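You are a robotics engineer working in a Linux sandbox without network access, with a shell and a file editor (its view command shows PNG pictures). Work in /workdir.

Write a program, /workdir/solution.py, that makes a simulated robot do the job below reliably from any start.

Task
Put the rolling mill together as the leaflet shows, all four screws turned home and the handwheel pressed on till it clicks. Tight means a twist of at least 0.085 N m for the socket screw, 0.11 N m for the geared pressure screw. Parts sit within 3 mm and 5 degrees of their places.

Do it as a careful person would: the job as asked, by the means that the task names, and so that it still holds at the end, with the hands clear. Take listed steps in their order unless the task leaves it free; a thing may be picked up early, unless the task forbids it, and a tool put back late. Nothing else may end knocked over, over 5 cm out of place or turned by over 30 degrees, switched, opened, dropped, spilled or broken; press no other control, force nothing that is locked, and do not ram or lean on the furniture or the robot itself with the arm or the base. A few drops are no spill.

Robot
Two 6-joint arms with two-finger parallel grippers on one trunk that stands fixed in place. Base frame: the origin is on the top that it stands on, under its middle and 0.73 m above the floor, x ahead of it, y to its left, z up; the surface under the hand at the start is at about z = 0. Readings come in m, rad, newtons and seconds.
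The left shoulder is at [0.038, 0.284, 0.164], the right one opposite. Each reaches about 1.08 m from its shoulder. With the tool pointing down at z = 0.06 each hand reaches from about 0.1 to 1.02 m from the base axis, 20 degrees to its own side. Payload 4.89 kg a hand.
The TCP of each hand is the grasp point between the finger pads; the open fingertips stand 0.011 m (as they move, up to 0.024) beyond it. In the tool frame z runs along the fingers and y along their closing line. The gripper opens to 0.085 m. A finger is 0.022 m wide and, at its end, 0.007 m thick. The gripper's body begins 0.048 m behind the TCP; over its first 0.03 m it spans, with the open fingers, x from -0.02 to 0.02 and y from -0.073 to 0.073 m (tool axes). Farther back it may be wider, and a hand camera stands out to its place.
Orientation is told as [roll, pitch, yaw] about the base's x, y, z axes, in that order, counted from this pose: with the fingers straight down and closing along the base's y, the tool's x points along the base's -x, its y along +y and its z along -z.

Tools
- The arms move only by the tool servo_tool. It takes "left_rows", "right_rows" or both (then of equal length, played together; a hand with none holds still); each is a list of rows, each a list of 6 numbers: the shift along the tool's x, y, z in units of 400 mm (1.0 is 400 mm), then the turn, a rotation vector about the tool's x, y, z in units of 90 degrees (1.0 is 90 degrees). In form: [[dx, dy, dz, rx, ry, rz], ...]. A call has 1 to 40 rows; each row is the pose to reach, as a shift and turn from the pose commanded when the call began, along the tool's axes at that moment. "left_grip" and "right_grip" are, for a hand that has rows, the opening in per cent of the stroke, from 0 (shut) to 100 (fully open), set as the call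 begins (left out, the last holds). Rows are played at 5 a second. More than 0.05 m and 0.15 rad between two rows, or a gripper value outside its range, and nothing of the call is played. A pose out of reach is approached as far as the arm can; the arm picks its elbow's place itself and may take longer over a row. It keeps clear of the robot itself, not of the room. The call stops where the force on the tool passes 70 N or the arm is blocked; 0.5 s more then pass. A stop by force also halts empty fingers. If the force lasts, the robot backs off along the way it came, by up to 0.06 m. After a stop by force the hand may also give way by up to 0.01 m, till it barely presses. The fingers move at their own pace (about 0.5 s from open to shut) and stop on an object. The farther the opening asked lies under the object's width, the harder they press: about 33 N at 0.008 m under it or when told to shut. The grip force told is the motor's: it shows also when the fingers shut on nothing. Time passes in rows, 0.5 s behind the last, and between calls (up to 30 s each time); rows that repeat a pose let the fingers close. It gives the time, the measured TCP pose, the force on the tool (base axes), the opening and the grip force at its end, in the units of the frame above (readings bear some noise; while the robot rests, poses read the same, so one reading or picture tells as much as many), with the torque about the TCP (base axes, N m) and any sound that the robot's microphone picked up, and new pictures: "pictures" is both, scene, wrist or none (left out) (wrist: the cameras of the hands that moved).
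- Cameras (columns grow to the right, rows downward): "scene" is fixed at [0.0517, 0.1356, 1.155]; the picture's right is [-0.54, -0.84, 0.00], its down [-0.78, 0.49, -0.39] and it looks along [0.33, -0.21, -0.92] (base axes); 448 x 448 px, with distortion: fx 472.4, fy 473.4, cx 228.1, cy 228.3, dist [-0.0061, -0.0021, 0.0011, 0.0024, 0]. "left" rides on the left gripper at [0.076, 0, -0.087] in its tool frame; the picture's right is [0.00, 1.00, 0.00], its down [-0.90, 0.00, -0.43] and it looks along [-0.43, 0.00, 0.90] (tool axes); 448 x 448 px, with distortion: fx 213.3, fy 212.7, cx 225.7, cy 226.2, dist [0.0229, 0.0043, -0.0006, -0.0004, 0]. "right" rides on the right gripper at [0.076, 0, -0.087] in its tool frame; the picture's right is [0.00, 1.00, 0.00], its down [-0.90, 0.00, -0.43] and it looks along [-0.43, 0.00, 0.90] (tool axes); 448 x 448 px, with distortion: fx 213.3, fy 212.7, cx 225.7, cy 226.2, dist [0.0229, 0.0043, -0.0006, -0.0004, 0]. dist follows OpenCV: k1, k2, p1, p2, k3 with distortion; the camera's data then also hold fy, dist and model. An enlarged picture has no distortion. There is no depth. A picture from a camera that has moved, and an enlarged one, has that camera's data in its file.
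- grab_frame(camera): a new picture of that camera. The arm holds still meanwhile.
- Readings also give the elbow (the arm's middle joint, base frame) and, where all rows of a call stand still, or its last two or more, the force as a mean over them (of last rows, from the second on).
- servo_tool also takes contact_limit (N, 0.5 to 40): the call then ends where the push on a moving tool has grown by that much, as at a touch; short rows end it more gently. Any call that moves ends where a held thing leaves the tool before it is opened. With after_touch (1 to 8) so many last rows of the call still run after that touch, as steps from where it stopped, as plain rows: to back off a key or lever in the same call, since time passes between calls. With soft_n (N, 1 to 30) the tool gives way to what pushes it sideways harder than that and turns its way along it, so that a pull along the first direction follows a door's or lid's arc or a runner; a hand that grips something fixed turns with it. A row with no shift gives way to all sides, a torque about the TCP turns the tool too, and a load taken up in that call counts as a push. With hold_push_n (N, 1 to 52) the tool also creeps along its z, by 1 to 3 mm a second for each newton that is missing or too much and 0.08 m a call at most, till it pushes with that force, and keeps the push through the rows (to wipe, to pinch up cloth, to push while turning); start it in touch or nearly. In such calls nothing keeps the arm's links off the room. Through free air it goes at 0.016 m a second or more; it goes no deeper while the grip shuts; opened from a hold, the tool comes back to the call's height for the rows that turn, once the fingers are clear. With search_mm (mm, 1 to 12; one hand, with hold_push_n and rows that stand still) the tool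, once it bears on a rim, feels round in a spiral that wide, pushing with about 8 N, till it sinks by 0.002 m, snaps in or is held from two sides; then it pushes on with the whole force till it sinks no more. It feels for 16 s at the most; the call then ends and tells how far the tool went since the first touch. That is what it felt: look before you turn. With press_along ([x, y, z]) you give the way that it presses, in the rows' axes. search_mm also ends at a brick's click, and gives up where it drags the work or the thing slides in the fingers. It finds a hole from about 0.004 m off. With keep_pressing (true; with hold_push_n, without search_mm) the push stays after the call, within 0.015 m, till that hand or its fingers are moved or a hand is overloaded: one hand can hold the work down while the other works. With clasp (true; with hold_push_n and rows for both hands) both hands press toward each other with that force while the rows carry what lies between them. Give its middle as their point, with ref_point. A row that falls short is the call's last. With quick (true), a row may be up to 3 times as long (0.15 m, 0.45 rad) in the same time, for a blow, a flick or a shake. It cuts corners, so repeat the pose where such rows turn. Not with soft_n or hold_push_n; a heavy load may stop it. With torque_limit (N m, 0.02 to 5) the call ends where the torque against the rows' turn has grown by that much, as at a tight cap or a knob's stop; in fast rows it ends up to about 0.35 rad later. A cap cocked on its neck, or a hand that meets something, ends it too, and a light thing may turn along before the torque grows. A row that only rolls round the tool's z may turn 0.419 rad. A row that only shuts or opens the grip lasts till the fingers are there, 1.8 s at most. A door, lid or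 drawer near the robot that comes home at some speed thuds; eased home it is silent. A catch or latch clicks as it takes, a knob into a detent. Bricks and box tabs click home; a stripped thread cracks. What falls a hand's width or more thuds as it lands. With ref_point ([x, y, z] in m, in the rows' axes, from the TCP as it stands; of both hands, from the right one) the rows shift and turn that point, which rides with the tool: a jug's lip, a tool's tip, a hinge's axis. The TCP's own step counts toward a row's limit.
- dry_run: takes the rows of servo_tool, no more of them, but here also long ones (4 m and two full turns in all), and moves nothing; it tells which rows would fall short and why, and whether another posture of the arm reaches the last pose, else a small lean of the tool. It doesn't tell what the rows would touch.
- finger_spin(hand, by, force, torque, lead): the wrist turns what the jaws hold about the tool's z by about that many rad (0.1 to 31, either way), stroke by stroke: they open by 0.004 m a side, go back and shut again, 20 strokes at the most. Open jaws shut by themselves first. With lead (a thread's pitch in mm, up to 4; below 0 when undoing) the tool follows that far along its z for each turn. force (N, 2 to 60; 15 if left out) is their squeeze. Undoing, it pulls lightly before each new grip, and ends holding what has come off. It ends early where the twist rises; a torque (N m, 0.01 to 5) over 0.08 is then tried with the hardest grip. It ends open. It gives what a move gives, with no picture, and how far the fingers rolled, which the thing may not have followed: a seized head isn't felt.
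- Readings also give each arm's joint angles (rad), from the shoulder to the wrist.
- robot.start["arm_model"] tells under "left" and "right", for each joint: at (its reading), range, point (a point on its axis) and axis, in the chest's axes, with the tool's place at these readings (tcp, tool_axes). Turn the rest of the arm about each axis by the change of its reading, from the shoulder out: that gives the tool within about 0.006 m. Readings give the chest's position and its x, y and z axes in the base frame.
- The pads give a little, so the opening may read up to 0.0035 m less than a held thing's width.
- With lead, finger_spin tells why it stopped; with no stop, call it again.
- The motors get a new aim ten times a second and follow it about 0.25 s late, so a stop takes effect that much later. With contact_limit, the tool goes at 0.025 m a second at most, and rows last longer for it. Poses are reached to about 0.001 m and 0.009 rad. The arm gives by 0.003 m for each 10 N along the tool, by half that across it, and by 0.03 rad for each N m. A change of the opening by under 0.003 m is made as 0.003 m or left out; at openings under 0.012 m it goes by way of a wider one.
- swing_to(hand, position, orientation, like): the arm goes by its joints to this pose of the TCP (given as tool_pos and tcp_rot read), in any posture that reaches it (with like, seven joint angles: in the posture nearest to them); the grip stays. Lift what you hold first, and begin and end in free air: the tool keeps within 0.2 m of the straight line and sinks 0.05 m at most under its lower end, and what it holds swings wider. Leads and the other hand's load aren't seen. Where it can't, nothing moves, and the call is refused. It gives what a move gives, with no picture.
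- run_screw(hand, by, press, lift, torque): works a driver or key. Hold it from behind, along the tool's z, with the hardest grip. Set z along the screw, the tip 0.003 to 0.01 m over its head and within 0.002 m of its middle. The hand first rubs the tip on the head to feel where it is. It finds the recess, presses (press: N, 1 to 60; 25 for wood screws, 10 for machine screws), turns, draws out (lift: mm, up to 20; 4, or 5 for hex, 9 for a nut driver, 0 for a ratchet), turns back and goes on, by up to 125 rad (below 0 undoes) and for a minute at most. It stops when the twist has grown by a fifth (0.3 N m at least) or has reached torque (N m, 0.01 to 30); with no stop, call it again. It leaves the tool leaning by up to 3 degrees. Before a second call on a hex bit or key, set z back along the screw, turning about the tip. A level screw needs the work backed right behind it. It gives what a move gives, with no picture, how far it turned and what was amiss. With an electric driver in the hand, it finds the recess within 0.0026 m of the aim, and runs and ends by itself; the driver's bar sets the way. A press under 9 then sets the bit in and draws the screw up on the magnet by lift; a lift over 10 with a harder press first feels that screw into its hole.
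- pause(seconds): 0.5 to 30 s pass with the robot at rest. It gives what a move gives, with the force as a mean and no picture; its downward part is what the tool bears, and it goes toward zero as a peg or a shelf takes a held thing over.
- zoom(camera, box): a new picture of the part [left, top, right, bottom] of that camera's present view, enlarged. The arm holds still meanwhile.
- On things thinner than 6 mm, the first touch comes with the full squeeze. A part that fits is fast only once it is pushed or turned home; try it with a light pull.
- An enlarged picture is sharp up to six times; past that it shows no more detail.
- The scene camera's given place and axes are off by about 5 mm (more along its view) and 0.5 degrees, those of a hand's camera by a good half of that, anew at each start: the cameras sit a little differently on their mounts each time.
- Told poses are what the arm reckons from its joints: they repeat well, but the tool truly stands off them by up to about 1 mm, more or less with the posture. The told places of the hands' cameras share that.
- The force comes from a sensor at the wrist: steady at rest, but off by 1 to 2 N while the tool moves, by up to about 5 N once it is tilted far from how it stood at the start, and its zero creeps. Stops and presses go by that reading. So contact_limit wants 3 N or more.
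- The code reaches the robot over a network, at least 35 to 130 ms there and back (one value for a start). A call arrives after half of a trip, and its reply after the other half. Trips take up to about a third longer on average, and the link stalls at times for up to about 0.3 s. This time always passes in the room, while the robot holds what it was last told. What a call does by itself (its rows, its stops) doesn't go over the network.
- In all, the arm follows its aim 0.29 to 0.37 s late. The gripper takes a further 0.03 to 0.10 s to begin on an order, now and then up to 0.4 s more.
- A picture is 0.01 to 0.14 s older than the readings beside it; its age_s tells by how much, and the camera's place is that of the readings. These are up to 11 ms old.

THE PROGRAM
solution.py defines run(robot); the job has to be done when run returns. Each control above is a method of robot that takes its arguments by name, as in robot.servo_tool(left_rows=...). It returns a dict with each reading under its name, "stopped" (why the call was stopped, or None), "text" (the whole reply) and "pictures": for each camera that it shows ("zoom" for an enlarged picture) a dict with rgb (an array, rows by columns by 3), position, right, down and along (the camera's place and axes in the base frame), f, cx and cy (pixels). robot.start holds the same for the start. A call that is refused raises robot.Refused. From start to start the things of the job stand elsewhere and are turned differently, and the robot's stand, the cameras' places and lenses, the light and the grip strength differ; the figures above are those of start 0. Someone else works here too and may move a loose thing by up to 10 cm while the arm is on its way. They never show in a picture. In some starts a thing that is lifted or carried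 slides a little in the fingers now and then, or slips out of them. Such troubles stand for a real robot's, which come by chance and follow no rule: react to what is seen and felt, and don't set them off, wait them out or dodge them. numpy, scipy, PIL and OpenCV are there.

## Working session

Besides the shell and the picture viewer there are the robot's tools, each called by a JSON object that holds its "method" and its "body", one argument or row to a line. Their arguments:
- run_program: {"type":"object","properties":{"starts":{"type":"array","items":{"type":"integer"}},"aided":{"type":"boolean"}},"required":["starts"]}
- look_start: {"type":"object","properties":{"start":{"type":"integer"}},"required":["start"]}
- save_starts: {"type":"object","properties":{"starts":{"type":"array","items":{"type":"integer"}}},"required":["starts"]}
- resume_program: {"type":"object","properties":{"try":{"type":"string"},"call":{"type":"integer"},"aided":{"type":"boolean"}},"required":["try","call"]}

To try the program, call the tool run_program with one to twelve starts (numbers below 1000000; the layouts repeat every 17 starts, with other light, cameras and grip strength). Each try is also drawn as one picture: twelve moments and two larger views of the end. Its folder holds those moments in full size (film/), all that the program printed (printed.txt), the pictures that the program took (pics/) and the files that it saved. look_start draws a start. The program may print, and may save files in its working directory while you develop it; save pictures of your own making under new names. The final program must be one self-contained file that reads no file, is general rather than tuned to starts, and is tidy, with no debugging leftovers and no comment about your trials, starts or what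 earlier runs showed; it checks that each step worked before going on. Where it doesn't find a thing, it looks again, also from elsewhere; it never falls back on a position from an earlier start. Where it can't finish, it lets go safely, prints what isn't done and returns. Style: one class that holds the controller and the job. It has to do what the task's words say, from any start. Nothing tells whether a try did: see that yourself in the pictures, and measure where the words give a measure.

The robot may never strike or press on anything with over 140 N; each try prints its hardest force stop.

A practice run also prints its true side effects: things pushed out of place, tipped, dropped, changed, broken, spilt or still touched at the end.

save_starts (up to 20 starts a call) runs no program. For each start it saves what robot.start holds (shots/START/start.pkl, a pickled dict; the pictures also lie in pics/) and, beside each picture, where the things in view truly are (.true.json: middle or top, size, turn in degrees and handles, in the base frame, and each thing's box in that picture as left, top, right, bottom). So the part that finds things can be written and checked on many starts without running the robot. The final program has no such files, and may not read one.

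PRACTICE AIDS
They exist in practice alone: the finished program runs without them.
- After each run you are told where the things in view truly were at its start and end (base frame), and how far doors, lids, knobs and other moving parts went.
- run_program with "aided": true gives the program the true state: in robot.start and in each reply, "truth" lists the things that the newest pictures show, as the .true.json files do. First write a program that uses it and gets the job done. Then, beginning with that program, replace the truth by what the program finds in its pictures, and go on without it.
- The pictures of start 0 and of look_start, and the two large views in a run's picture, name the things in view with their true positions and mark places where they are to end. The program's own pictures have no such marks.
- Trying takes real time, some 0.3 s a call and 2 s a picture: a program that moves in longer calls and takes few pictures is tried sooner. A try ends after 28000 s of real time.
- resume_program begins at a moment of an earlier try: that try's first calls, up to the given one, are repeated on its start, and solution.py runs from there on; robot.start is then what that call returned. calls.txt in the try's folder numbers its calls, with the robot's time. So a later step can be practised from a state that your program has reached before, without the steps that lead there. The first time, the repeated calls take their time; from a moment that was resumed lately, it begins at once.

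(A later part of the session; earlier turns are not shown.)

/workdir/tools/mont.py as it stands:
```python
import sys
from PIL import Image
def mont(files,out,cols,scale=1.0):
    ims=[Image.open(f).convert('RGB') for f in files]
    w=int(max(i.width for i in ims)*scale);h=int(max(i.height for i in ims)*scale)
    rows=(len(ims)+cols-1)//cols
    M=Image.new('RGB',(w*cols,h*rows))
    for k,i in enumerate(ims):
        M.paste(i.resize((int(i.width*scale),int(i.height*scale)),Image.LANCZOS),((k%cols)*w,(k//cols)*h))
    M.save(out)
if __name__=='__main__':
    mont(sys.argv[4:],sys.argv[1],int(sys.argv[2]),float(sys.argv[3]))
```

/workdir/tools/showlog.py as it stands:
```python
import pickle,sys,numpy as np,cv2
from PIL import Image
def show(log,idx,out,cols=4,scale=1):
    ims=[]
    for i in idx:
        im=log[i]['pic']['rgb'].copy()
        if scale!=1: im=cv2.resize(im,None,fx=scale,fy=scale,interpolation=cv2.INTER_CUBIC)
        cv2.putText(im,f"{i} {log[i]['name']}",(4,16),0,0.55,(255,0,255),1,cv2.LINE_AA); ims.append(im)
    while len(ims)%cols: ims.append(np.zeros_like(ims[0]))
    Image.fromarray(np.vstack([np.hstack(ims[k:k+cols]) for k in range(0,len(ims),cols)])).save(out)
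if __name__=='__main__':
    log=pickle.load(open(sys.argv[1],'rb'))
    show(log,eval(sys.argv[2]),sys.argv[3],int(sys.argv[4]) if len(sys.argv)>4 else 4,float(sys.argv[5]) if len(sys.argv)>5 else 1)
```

View /workdir/v/a.png

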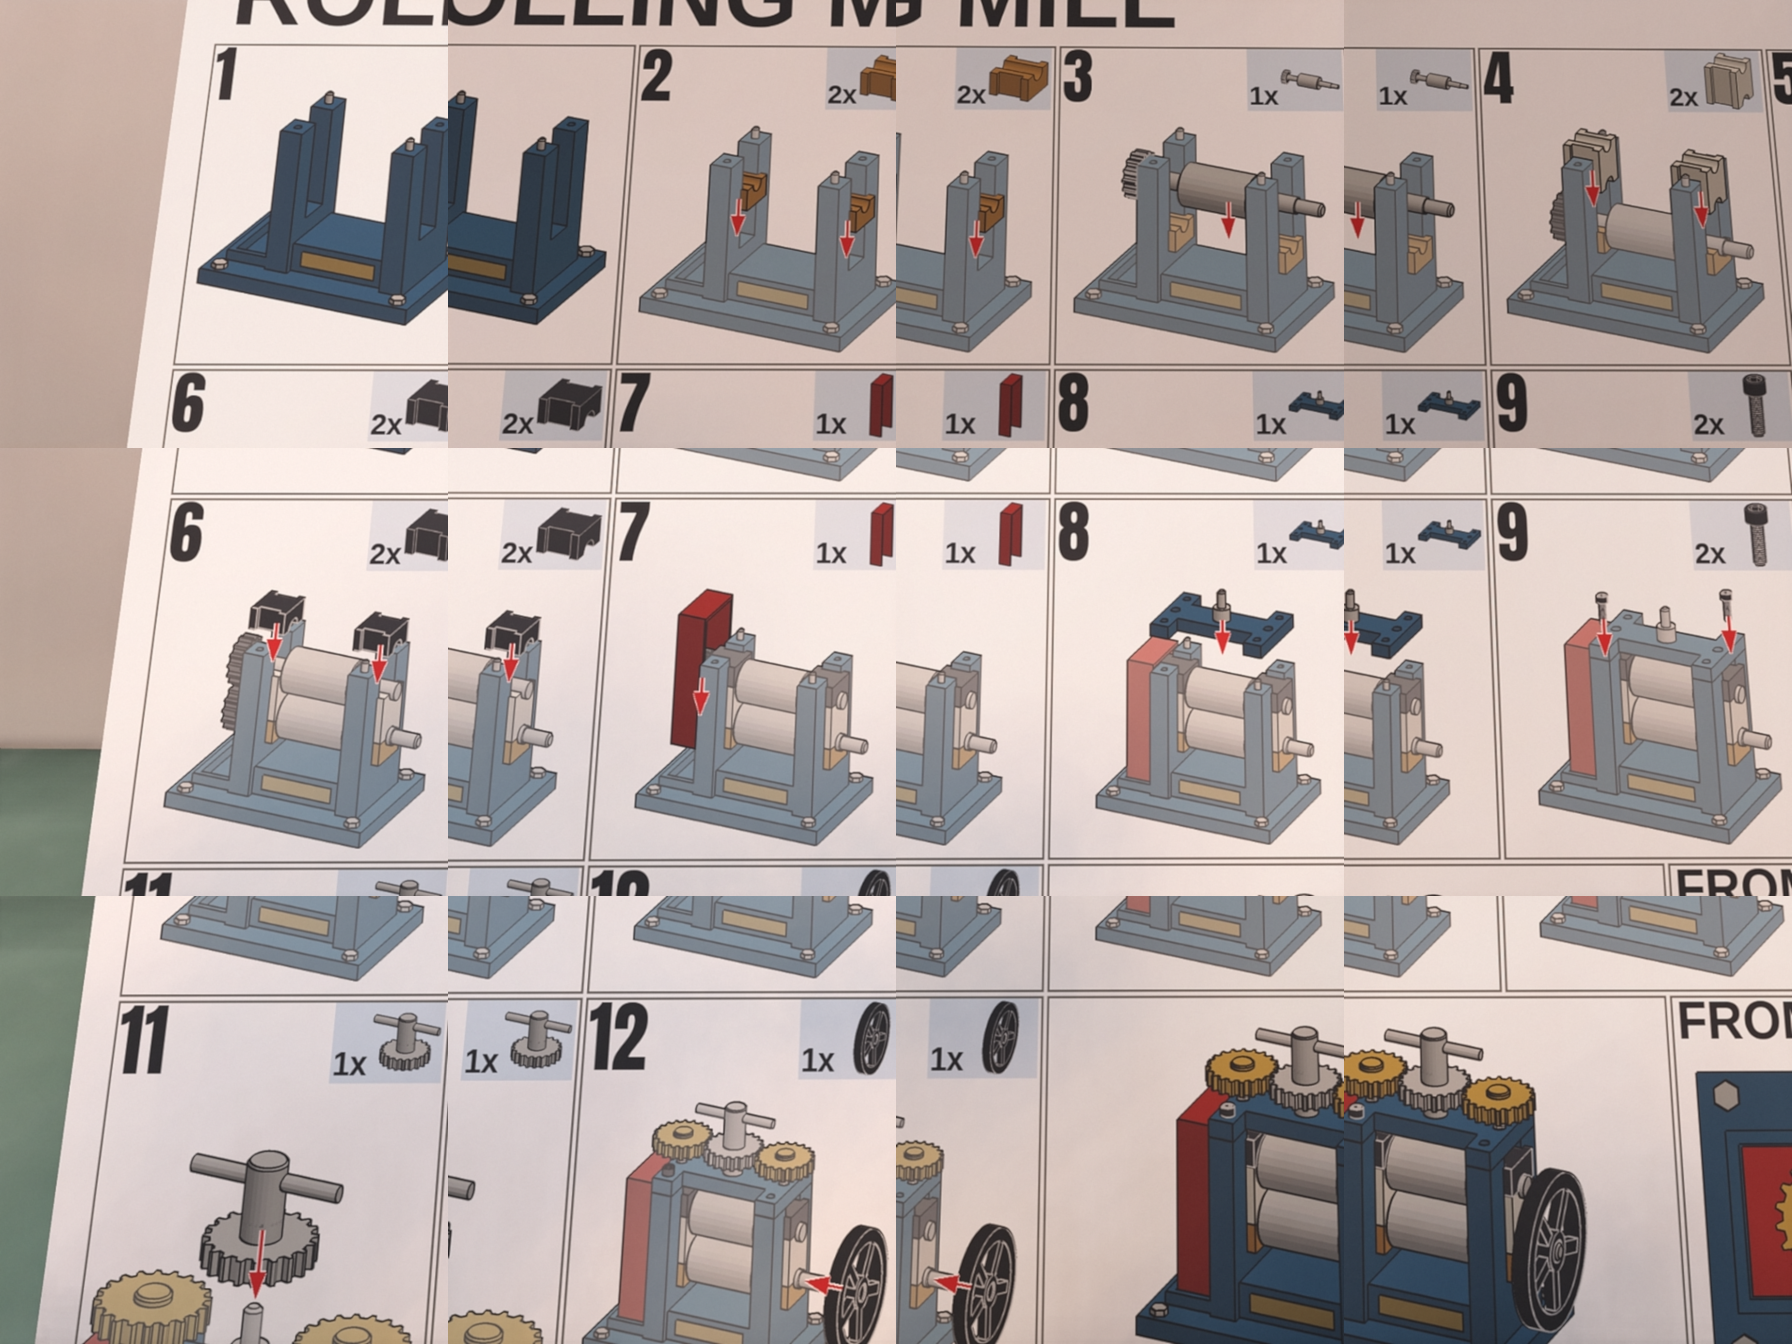

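```bash
cd /workdir
cat > tools/kin.py <<'E'
import numpy as np
from scipy.spatial.transform import Rotation as Rot
DOWN=np.diag([-1.,1,-1])
def T(R=None,p=(0,0,0)):
    M=np.eye(4); M[:3,3]=p
    if R is not None: M[:3,:3]=R
    return M
def rot(axis,a): return T(Rot.from_euler(axis,a).as_matrix())
def tr(x=0,y=0,z=0): return T(None,(x,y,z))
inv=np.linalg.inv
MIR=np.diag([1.,-1,1,1])
BASE=np.array([0.06,0.42,0.164]); A2,A3,D4,D5,D6=0.425,0.392,0.134,0.1,0.242
LO=np.array([-2.967,-1.658,0.035,-1.152,-2.967,-3.054]); HI=np.array([2.967,1.955,2.862,4.765,2.967,3.054])
def ik(h,P):
    if h=='right': P=MIR@P@MIR
    x,z=P[:3,0],P[:3,2]; d=P[:3,3]-D6*z-BASE; r=np.hypot(d[0],d[1])
    if r<D4+0.005: return None
    q0=-np.arctan2(d[1],d[0])-np.arcsin(D4/r)
    u=np.array([np.cos(q0),-np.sin(q0),0]); n=np.array([np.sin(q0),np.cos(q0),0])
    a=np.cross(z,n); s=np.linalg.norm(a)
    if s<0.05: return None
    a/=s; w=d-D5*a; rho,ze=w@u,w[2]
    c=(rho**2+ze**2-A2**2-A3**2)/(2*A2*A3)
    if abs(c)>1: return None
    q2=np.arccos(c); q1=np.arctan2(rho,ze)-np.arctan2(A3*np.sin(q2),A2+A3*c)
    q3=q1+q2+np.pi/2-np.arctan2(a@u,a[2]); q3=(q3-LO[3])%(2*np.pi)+LO[3]
    return np.array([q0,q1,q2,q3,np.arccos(-z@n),np.arctan2(np.cross(-a,x)@-z,-a@x)])
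def fk(h,q):
    u=np.array([np.cos(q[0]),-np.sin(q[0]),0]); n=np.array([np.sin(q[0]),np.cos(q[0]),0]); up=np.array([0,0,1.])
    dr=lambda t: np.sin(t)*u+np.cos(t)*up
    a=dr(q[1]+q[2]-q[3]+np.pi/2)
    z=-np.cos(q[4])*n+np.sin(q[4])*np.cross(n,a)
    x=-np.cos(q[5])*a+np.sin(q[5])*np.cross(z,a)
    p=BASE+A2*dr(q[1])+A3*dr(q[1]+q[2])-D4*n+D5*a+D6*z
    P=T(np.column_stack([x,np.cross(z,x),z]),p)
    return MIR@P@MIR if h=='right' else P
def pose_of(st,h): return T(Rot.from_euler('xyz',st[h+'_tcp_rot']).as_matrix()@DOWN,st[h+'_tool_pos'])
def q_of(st,h): return np.delete(np.array(st[h+'_joint angles']),2)
def rv(P): return Rot.from_matrix(P[:3,:3]).as_rotvec()
class M:
    def __init__(s,robot): s.r=robot; s.st=dict(robot.start)
    def call(s,name,**kw):
        r=getattr(s.r,name)(**kw); s.st.update(r); return r
    def pose(s,h): return pose_of(s.st,h)
    def path(s,h,P):
        q0,q1=ik(h,s.pose(h)),ik(h,P)
        fine=[fk(h,q0+(q1-q0)*t) for t in np.linspace(0,1,60)]
        ds=[max(np.linalg.norm((inv(a)@b)[:3,3])/0.046,np.linalg.norm(rv(inv(a)@b))/0.14) for a,b in zip(fine,fine[1:])]
        c=np.r_[0,np.cumsum(ds)]; n=int(np.ceil(c[-1]+1e-9))
        return [fk(h,q0+(q1-q0)*t) for t in np.interp(np.linspace(0,c[-1],n+1)[1:],c,np.linspace(0,1,60))]
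    def rows(s,h,path):
        I=inv(s.pose(h)); return [[float(v) for v in np.r_[(I@P)[:3,3]/0.4,rv(I@P)/(np.pi/2)]] for P in path]
    def go(s,goals,**kw):
        while True:
            paths={h:s.path(h,P) for h,P in goals.items()}; n=max(map(len,paths.values()))
            m=min(n,18)
            r=s.call('servo_tool',**{h+'_rows':s.rows(h,(p+[p[-1]]*n)[:m]) for h,p in paths.items()},**kw)
            if r['stopped']: print('STOP',r['stopped'])
            if n<=m or r['stopped']: return r
def downpose(x,y,z,yaw=0,pitch=0): return tr(x,y,z)@rot('z',yaw)@rot('y',pitch)@T(DOWN)
if __name__=='__main__':
    import pickle
    for s in range(0,17,4):
        st=pickle.load(open(f'/workdir/shots/{s}/start.pkl','rb'))
        for h in('left','right'):
            P=pose_of(st,h); q=ik(h,P); print((q-q_of(st,h)).round(3),np.abs(fk(h,q)-P).max().round(6))
E
python3 tools/kin.py
cat > solution.py <<'E'
import sys,os,time
sys.path.insert(0,'/workdir/tools')
from kin import *
def run(robot):
    m=M(robot); log=[]; t0=time.time(); print('T0',t0)
    def tiles(h):
        r=robot.grab_frame(camera=h); log.append(dict(name='full',h=h,pic=r['pictures'][h],pose=m.pose(h),truth=r.get('truth')))
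        for t in (0,120):
            for l in (44,154,264):
                r=robot.zoom(camera=h,box=[l,t,l+140,t+140]); log.append(dict(name='tile',h=h,pic=r['pictures']['zoom'],pose=m.pose(h),truth=r.get('truth')))
    m.go({'left':downpose(0.38,0.12,0.45),'right':downpose(0.40,-0.62,0.45)})
    print(m.st['text'])
    tiles('left'); tiles('right')
    m.go({'left':downpose(0.40,0.42,0.45),'right':downpose(0.38,-0.22,0.45)})
    print(m.st['text'])
    tiles('right')
    pickle.dump(log,open('log.pkl','wb')); print('T1',time.time(),time.time()-t0)
import pickle
E
```

```text
[ 0.     0.     0.002 -0.     0.     0.   ] 0.0
[ 0.     0.     0.001  0.001 -0.     0.   ] 0.0
[-0.001  0.    -0.     0.001 -0.001 -0.001] 0.0
[-0.    -0.001  0.001 -0.    -0.002 -0.   ] 0.0
[ 0.001 -0.001  0.002  0.003  0.001  0.001] 0.0
[-0.001 -0.001 -0.001  0.001 -0.    -0.001] 0.0
[ 0.001 -0.001 -0.001  0.001 -0.    -0.001] 0.0
[-0.001 -0.     0.    -0.    -0.002 -0.003] 0.0
[ 0.001 -0.001 -0.001 -0.    -0.    -0.001] 0.0
[ 0.001 -0.001  0.001 -0.    -0.     0.001] 0.0
```

{"method": "run_program", "body": {
  "starts": [1,2,4,11],
  "aided": true
}}

```text
start 1: the program ran to its end; ended at 7 s after 23 calls; force stops 0; side effects: none; picture: runs/006_start1/film.png
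truly, at the start (base frame, m): bronze bearing middle [0.481, -0.404, 0.009], turned -176.0 degrees; bronze bearing middle [0.467, -0.323, 0.009], turned 108.0 degrees; white nylon saddle middle [0.452, -0.197, 0.019], turned 108.0 degrees; white nylon saddle middle [0.695, -0.239, 0.019], turned -116.0 degrees; black pressure block middle [0.273, -0.42, 0.009], turned -162.0 degrees; black pressure block middle [0.162, -0.53, 0.009], turned -102.0 degrees; long roller middle [0.198, -0.24, 0.031], turned 154.0 degrees; short roller middle [0.268, -0.262, 0.031], turned 154.0 degrees; red gear guard middle [0.468, -0.547, 0.059], turned -170.0 degrees; blue bridge middle [0.303, -0.654, 0.034], turned -117.0 degrees; geared tee handle middle [0.416, -0.877, 0.025], turned -180.0 degrees; socket screw middle [0.458, -0.609, 0.008], turned 44.0 degrees; socket screw middle [0.198, -0.85, 0.004], turned -103.0 degrees; geared pressure screw middle [0.165, -0.641, 0.021], turned -103.0 degrees; geared pressure screw middle [0.24, -0.537, 0.021], turned 149.0 degrees; black handwheel middle [0.481, -0.68, 0.053], turned 0.0 degrees
truly, at the end (base frame, m): bronze bearing middle [0.481, -0.404, 0.009], turned -176.0 degrees; bronze bearing middle [0.467, -0.323, 0.009], turned 108.0 degrees; white nylon saddle middle [0.452, -0.197, 0.019], turned 108.0 degrees; white nylon saddle middle [0.695, -0.239, 0.019], turned -116.0 degrees; black pressure block middle [0.273, -0.42, 0.009], turned -162.0 degrees; black pressure block middle [0.162, -0.53, 0.009], turned -102.0 degrees; long roller middle [0.198, -0.24, 0.031], turned 154.0 degrees; short roller middle [0.268, -0.262, 0.031], turned 154.0 degrees; red gear guard middle [0.468, -0.547, 0.059], turned -170.0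 degrees; blue bridge middle [0.303, -0.654, 0.034], turned -117.0 degrees; geared tee handle middle [0.416, -0.877, 0.025], turned -180.0 degrees; socket screw middle [0.458, -0.609, 0.008], turned 44.0 degrees; socket screw middle [0.198, -0.85, 0.004], turned -103.0 degrees; geared pressure screw middle [0.165, -0.641, 0.021], turned -103.0 degrees; geared pressure screw middle [0.24, -0.537, 0.021], turned 149.0 degrees; black handwheel middle [0.481, -0.68, 0.053], turned 0.0 degrees
T0 1798355766.9262812
t: 2.5
left_tool_pos: [0.3795, 0.1199, 0.4496]
left_tcp_rot: [0.0, 0.0, 0.0]
left_ft_force: [0.3, 0.3, -0.3]
left_torque: [-0.03, 0.04, -0.02]
left_width: 0.0852
left_grasp_force: 0.2
left_joint angles: [0.443, -0.141, 0.0, 1.435, 1.295, 1.571, 0.443]
left_elbow: [0.003, 0.4389, 0.5848]
right_tool_pos: [0.4008, -0.6197, 0.4496]
right_tcp_rot: [-0.005, 0.0, -0.002]
right_ft_force: [0.0, 0.5, -0.1]
right_torque: [-0.07, -0.01, 0.01]
right_width: 0.0852
right_grasp_force: 0.1
right_joint angles: [-0.874, -0.246, 0.0, 1.518, 1.276, 1.574, -0.873]
right_elbow: [-0.0007, -0.3359, 0.576]
left joints allow a turn about the tool's z of: [3.491, -2.618]
right joints allow a turn about the tool's z of: [3.84, -2.094]
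chest position: [0.0001, -0.0001, 0.164]
chest axes: [[1.0, 0.0, 0.0], [0.0, 1.0, 0.0], [0.0, 0.0, 1.0]]
t: 6.1
left_tool_pos: [0.3999, 0.4197, 0.4501]
left_tcp_rot: [0.0, 0.0, 0.0]
left_ft_force: [0.2, -0.7, 0.9]
left_torque: [0.1, 0.01, 0.0]
left_width: 0.0852
left_grasp_force: 0.0
left_joint angles: [-0.403, -0.377, 0.0, 1.602, 1.225, 1.571, -0.403]
left_elbow: [-0.0811, 0.3519, 0.5589]
right_tool_pos: [0.3784, -0.2203, 0.4518]
right_tcp_rot: [-0.004, -0.002, -0.002]
right_ft_force: [-0.1, 0.0, -0.4]
right_torque: [0.0, 0.0, 0.0]
right_width: 0.0852
right_grasp_force: 0.0
right_joint angles: [0.199, -0.29, 0.0, 1.543, 1.255, 1.576, 0.199]
right_elbow: [-0.06, -0.4369, 0.5709]
left joints allow a turn about the tool's z of: [2.618, -3.316]
right joints allow a turn about the tool's z of: [2.793, -3.142]
chest position: [0.0001, -0.0001, 0.164]
chest axes: [[1.0, 0.0, 0.0], [0.0, 1.0, 0.0], [0.0, 0.0, 1.0]]
T1 1798355791.3174915 24.391210794448853

start 2: the program ran to its end; ended at 7 s after 23 calls; force stops 0; side effects: none; picture: runs/006_start2/film.png
truly, at the start (base frame, m): bronze bearing middle [0.35, 0.136, 0.009], turned 71.0 degrees; bronze bearing middle [0.52, 0.185, 0.009], turned -20.0 degrees; white nylon saddle middle [0.649, 0.26, 0.019], turned -137.0 degrees; white nylon saddle middle [0.507, -0.083, 0.019], turned -18.0 degrees; black pressure block middle [0.419, 0.144, 0.009], turned -98.0 degrees; black pressure block middle [0.511, 0.053, 0.009], turned -84.0 degrees; long roller middle [0.193, 0.145, 0.031], turned -172.0 degrees; short roller middle [0.262, 0.166, 0.031], turned -172.0 degrees; red gear guard middle [0.393, 0.24, 0.059], turned -74.0 degrees; blue bridge middle [0.154, -0.246, 0.023], turned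 -118.0 degrees; geared tee handle middle [0.308, -0.433, 0.027], turned -171.0 degrees; socket screw middle [0.36, -0.286, 0.01], turned -45.0 degrees; socket screw middle [0.189, -0.112, 0.004], turned 171.0 degrees; geared pressure screw middle [0.269, -0.096, 0.021], turned 11.0 degrees; geared pressure screw middle [0.439, 0.039, 0.021], turned 103.0 degrees; black handwheel middle [0.435, -0.27, 0.053], turned -4.0 degrees
truly, at the end (base frame, m): bronze bearing middle [0.35, 0.136, 0.009], turned 71.0 degrees; bronze bearing middle [0.52, 0.185, 0.009], turned -20.0 degrees; white nylon saddle middle [0.649, 0.26, 0.019], turned -137.0 degrees; white nylon saddle middle [0.507, -0.083, 0.019], turned -18.0 degrees; black pressure block middle [0.419, 0.144, 0.009], turned -98.0 degrees; black pressure block middle [0.511, 0.053, 0.009], turned -84.0 degrees; long roller middle [0.193, 0.145, 0.031], turned -172.0 degrees; short roller middle [0.262, 0.166, 0.031], turned -172.0 degrees; red gear guard middle [0.393, 0.24, 0.059], turned -74.0 degrees; blue bridge middle [0.154, -0.246, 0.023], turned -118.0 degrees; geared tee handle middle [0.308, -0.433, 0.027], turned -171.0 degrees; socket screw middle [0.36, -0.286, 0.01], turned -45.0 degrees; socket screw middle [0.189, -0.112, 0.004], turned 171.0 degrees; geared pressure screw middle [0.269, -0.096, 0.021], turned 11.0 degrees; geared pressure screw middle [0.439, 0.039, 0.021], turned 103.0 degrees; black handwheel middle [0.435, -0.27, 0.053], turned -4.0 degrees
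T0 1798355764.3472855
t: 2.1
left_tool_pos: [0.38, 0.1203, 0.4496]
left_tcp_rot: [0.0, 0.0, 0.0]
left_ft_force: [1.1, 0.2, -0.8]
left_torque: [-0.04, 0.13, 0.0]
left_width: 0.0852
left_grasp_force: 0.1
left_joint angles: [0.442, -0.141, 0.0, 1.435, 1.293, 1.571, 0.442]
left_elbow: [0.003, 0.4391, 0.585]
right_tool_pos: [0.3997, -0.6207, 0.4505]
right_tcp_rot: [0.002, -0.003, 0.0]
right_ft_force: [0.0, 0.3, 0.2]
right_torque: [-0.04, 0.02, 0.0]
right_width: 0.0852
right_grasp_force: 0.1
right_joint angles: [-0.883, -0.246, 0.0, 1.517, 1.269, 1.567, -0.883]
right_elbow: [-0.0009, -0.3349, 0.576]
left joints allow a turn about the tool's z of: [3.491, -2.618]
right joints allow a turn about the tool's z of: [3.84, -2.094]
chest position: [0.0001, -0.0001, 0.1639]
chest axes: [[1.0, -0.0001, 0.0], [0.0001, 1.0, 0.0], [0.0, 0.0, 1.0]]
t: 6.0
left_tool_pos: [0.4, 0.4191, 0.4502]
left_tcp_rot: [0.0, 0.0, 0.0]
left_ft_force: [-0.3, -0.4, -0.5]
left_torque: [0.02, -0.06, 0.0]
left_width: 0.0852
left_grasp_force: 0.1
left_joint angles: [-0.403, -0.377, 0.0, 1.6, 1.223, 1.571, -0.403]
left_elbow: [-0.0811, 0.352, 0.5588]
right_tool_pos: [0.3799, -0.2191, 0.449]
right_tcp_rot: [-0.004, -0.002, 0.0]
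right_ft_force: [0.0, 0.2, -0.1]
right_torque: [-0.02, 0.0, 0.0]
right_width: 0.0852
right_grasp_force: 0.1
right_joint angles: [0.201, -0.286, 0.0, 1.548, 1.262, 1.574, 0.201]
right_elbow: [-0.0589, -0.437, 0.572]
left joints allow a turn about the tool's z of: [2.618, -3.316]
right joints allow a turn about the tool's z of: [2.793, -3.142]
chest position: [0.0001, -0.0001, 0.1639]
chest axes: [[1.0, 0.0, 0.0], [0.0, 1.0, 0.0], [0.0, 0.0, 1.0]]
T1 1798355789.1820662 24.834781169891357

start 4: the program ran to its end; ended at 7 s after 23 calls; force stops 0; side effects: none; picture: runs/006_start4/film.png
truly, at the start (base frame, m): bronze bearing middle [0.466, 0.149, 0.009], turned -58.0 degrees; bronze bearing middle [0.571, -0.056, 0.009], turned -153.0 degrees; white nylon saddle middle [0.073, -0.062, 0.019], turned -111.0 degrees; white nylon saddle middle [0.489, 0.027, 0.019], turned -42.0 degrees; black pressure block middle [0.644, -0.042, 0.009], turned 2.0 degrees; black pressure block middle [0.579, 0.023, 0.009], turned -91.0 degrees; long roller middle [0.306, -0.037, 0.031], turned -174.0 degrees; short roller middle [0.377, -0.019, 0.031], turned -174.0 degrees; red gear guard middle [0.487, -0.178, 0.059], turned 101.0 degrees; blue bridge middle [0.224, -0.237, 0.02], turned -17.0 degrees; geared tee handle middle [0.114, -0.542, 0.021], turned 180.0 degrees; socket screw middle [0.514, -0.408, 0.01], turned -73.0 degrees; socket screw middle [0.486, -0.402, 0.007], turned 67.0 degrees; geared pressure screw middle [0.235, -0.382, 0.021], turned -101.0 degrees; geared pressure screw middle [0.459, -0.556, 0.027], turned 108.0 degrees; black handwheel middle [0.481, -0.48, 0.053], turned 0.0 degrees
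truly, at the end (base frame, m): bronze bearing middle [0.466, 0.149, 0.009], turned -58.0 degrees; bronze bearing middle [0.571, -0.056, 0.009], turned -153.0 degrees; white nylon saddle middle [0.073, -0.062, 0.019], turned -111.0 degrees; white nylon saddle middle [0.489, 0.027, 0.019], turned -42.0 degrees; black pressure block middle [0.644, -0.042, 0.009], turned 2.0 degrees; black pressure block middle [0.579, 0.023, 0.009], turned -91.0 degrees; long roller middle [0.306, -0.037, 0.031], turned -174.0 degrees; short roller middle [0.377, -0.019, 0.031], turned -174.0 degrees; red gear guard middle [0.487, -0.178, 0.059], turned 101.0 degrees; blue bridge middle [0.224, -0.237, 0.02], turned -17.0 degrees; geared tee handle middle [0.114, -0.542, 0.021], turned 180.0 degrees; socket screw middle [0.514, -0.408, 0.01], turned -73.0 degrees; socket screw middle [0.486, -0.402, 0.007], turned 67.0 degrees; geared pressure screw middle [0.235, -0.382, 0.021], turned -101.0 degrees; geared pressure screw middle [0.459, -0.556, 0.027], turned 108.0 degrees; black handwheel middle [0.481, -0.48, 0.053], turned 0.0 degrees
T0 1798355764.0037873
t: 2.0
left_tool_pos: [0.3796, 0.1201, 0.45]
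left_tcp_rot: [-0.002, -0.001, 0.0]
left_ft_force: [0.4, -0.2, -0.3]
left_torque: [0.03, 0.04, -0.02]
left_width: 0.0851
left_grasp_force: 0.0
left_joint angles: [0.442, -0.143, 0.0, 1.436, 1.297, 1.569, 0.442]
left_elbow: [0.002, 0.44, 0.5851]
right_tool_pos: [0.3999, -0.6197, 0.4507]
right_tcp_rot: [-0.002, -0.007, 0.0]
right_ft_force: [-0.2, 0.1, -0.2]
right_torque: [-0.01, -0.01, -0.01]
right_width: 0.0851
right_grasp_force: 0.1
right_joint angles: [-0.881, -0.25, 0.0, 1.52, 1.274, 1.567, -0.88]
right_elbow: [-0.002, -0.3339, 0.576]
left joints allow a turn about the tool's z of: [3.491, -2.618]
right joints allow a turn about the tool's z of: [3.84, -2.094]
chest position: [0.0002, 0.0001, 0.164]
chest axes: [[1.0, 0.0, 0.0], [0.0, 1.0, 0.0], [0.0, 0.0, 1.0]]
t: 6.0
left_tool_pos: [0.3998, 0.4198, 0.451]
left_tcp_rot: [0.0, -0.001, 0.0]
left_ft_force: [0.3, 0.1, 0.2]
left_torque: [0.0, 0.05, -0.03]
left_width: 0.0851
left_grasp_force: 0.0
left_joint angles: [-0.405, -0.377, 0.0, 1.6, 1.223, 1.571, -0.405]
left_elbow: [-0.0811, 0.352, 0.559]
right_tool_pos: [0.3803, -0.2201, 0.4499]
right_tcp_rot: [0.0, 0.009, -0.004]
right_ft_force: [0.4, 0.1, 0.2]
right_torque: [0.0, 0.06, -0.01]
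right_width: 0.0851
right_grasp_force: 0.1
right_joint angles: [0.194, -0.283, 0.0, 1.539, 1.25, 1.569, 0.197]
right_elbow: [-0.0571, -0.436, 0.5721]
left joints allow a turn about the tool's z of: [2.618, -3.316]
right joints allow a turn about the tool's z of: [2.793, -3.142]
chest position: [0.0002, 0.0001, 0.164]
chest axes: [[1.0, 0.0, 0.0], [0.0, 1.0, 0.0], [0.0, 0.0, 1.0]]
T1 1798355788.268093 24.26430630683899

start 11: the program ran to its end; ended at 8 s after 23 calls; force stops 0; side effects: none; picture: runs/006_start11/film.png
truly, at the start (base frame, m): bronze bearing middle [0.583, 0.199, 0.009], turned 162.0 degrees; bronze bearing middle [0.462, 0.108, 0.009], turned 167.0 degrees; white nylon saddle middle [0.394, 0.026, 0.019], turned 48.0 degrees; white nylon saddle middle [0.434, 0.19, 0.019], turned 42.0 degrees; black pressure block middle [0.221, -0.108, 0.009], turned 29.0 degrees; black pressure block middle [0.482, 0.275, 0.009], turned 105.0 degrees; long roller middle [0.17, 0.112, 0.031], turned 147.0 degrees; short roller middle [0.237, 0.082, 0.031], turned 147.0 degrees; red gear guard middle [0.652, 0.149, 0.059], turned -11.0 degrees; blue bridge middle [0.254, -0.384, 0.029], turned -148.0 degrees; geared tee handle middle [0.315, -0.53, 0.025], turned 175.0 degrees; socket screw middle [0.293, -0.048, 0.004], turned 158.0 degrees; socket screw middle [0.446, -0.229, 0.004], turned 15.0 degrees; geared pressure screw middle [0.183, -0.193, 0.021], turned 99.0 degrees; geared pressure screw middle [0.489, -0.172, 0.021], turned -104.0 degrees; black handwheel middle [0.481, -0.33, 0.053], turned 0.0 degrees
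truly, at the end (base frame, m): bronze bearing middle [0.583, 0.199, 0.009], turned 162.0 degrees; bronze bearing middle [0.462, 0.108, 0.009], turned 167.0 degrees; white nylon saddle middle [0.394, 0.026, 0.019], turned 48.0 degrees; white nylon saddle middle [0.434, 0.19, 0.019], turned 42.0 degrees; black pressure block middle [0.221, -0.108, 0.009], turned 29.0 degrees; black pressure block middle [0.482, 0.275, 0.009], turned 105.0 degrees; long roller middle [0.17, 0.112, 0.031], turned 147.0 degrees; short roller middle [0.237, 0.082, 0.031], turned 147.0 degrees; red gear guard middle [0.652, 0.149, 0.059], turned -11.0 degrees; blue bridge middle [0.254, -0.384, 0.029], turned -148.0 degrees; geared tee handle middle [0.315, -0.53, 0.025], turned 175.0 degrees; socket screw middle [0.293, -0.048, 0.004], turned 158.0 degrees; socket screw middle [0.446, -0.229, 0.004], turned 15.0 degrees; geared pressure screw middle [0.183, -0.193, 0.021], turned 99.0 degrees; geared pressure screw middle [0.489, -0.172, 0.021], turned -104.0 degrees; black handwheel middle [0.481, -0.33, 0.053], turned 0.0 degrees
T0 1798355765.6539078
t: 2.6
left_tool_pos: [0.3799, 0.1204, 0.4501]
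left_tcp_rot: [0.002, -0.002, 0.0]
left_ft_force: [0.2, 0.5, -0.1]
left_torque: [-0.07, 0.03, -0.01]
left_width: 0.0853
left_grasp_force: 0.1
left_joint angles: [0.443, -0.141, 0.0, 1.435, 1.295, 1.573, 0.443]
left_elbow: [0.0032, 0.4389, 0.585]
right_tool_pos: [0.3992, -0.6199, 0.4502]
right_tcp_rot: [0.002, -0.007, 0.0]
right_ft_force: [0.0, 0.7, -0.1]
right_torque: [-0.09, 0.01, 0.0]
right_width: 0.0853
right_grasp_force: 0.1
right_joint angles: [-0.883, -0.251, 0.0, 1.522, 1.272, 1.564, -0.885]
right_elbow: [-0.0022, -0.334, 0.576]
left joints allow a turn about the tool's z of: [3.491, -2.618]
right joints allow a turn about the tool's z of: [3.84, -2.094]
chest position: [-0.0, 0.0001, 0.1641]
chest axes: [[1.0, -0.0001, 0.0], [0.0001, 1.0, 0.0], [0.0, 0.0, 1.0]]
t: 6.8
left_tool_pos: [0.4006, 0.4192, 0.4492]
left_tcp_rot: [0.003, 0.0, 0.0]
left_ft_force: [0.5, 0.3, 0.6]
left_torque: [-0.04, 0.07, -0.01]
left_width: 0.0853
left_grasp_force: 0.1
left_joint angles: [-0.4, -0.375, 0.0, 1.604, 1.229, 1.574, -0.4]
left_elbow: [-0.081, 0.3531, 0.5591]
right_tool_pos: [0.3807, -0.2199, 0.449]
right_tcp_rot: [-0.007, 0.007, 0.0]
right_ft_force: [0.1, 0.4, -0.2]
right_torque: [-0.03, 0.01, -0.03]
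right_width: 0.0853
right_grasp_force: 0.1
right_joint angles: [0.199, -0.279, 0.0, 1.541, 1.253, 1.576, 0.201]
right_elbow: [-0.0559, -0.4361, 0.5719]
left joints allow a turn about the tool's z of: [2.618, -3.316]
right joints allow a turn about the tool's z of: [2.793, -3.142]
chest position: [-0.0, 0.0001, 0.1641]
chest axes: [[1.0, 0.0, 0.0], [0.0, 1.0, 0.0], [0.0, 0.0, 1.0]]
T1 1798355791.0239756 25.370068311691284
```

```bash
cd /workdir; grep -h "^T[01]" runs/00[6-9]*/printed.txt; ls runs
```

```text
T0 1798355766.9262812
T1 1798355791.3174915 24.391210794448853
T0 1798355765.6539078
T1 1798355791.0239756 25.370068311691284
T0 1798355764.3472855
T1 1798355789.1820662 24.834781169891357
T0 1798355764.0037873
T1 1798355788.268093 24.26430630683899
002_start13
003_start0
004_start0
005_start0
006_start1
006_start11
006_start2
006_start4
```

```bash
cd /workdir; python3 tools/showlog.py runs/006_start11/log.pkl "range(21)" v/a.png 7 0.6
```

```text
(no output)
```

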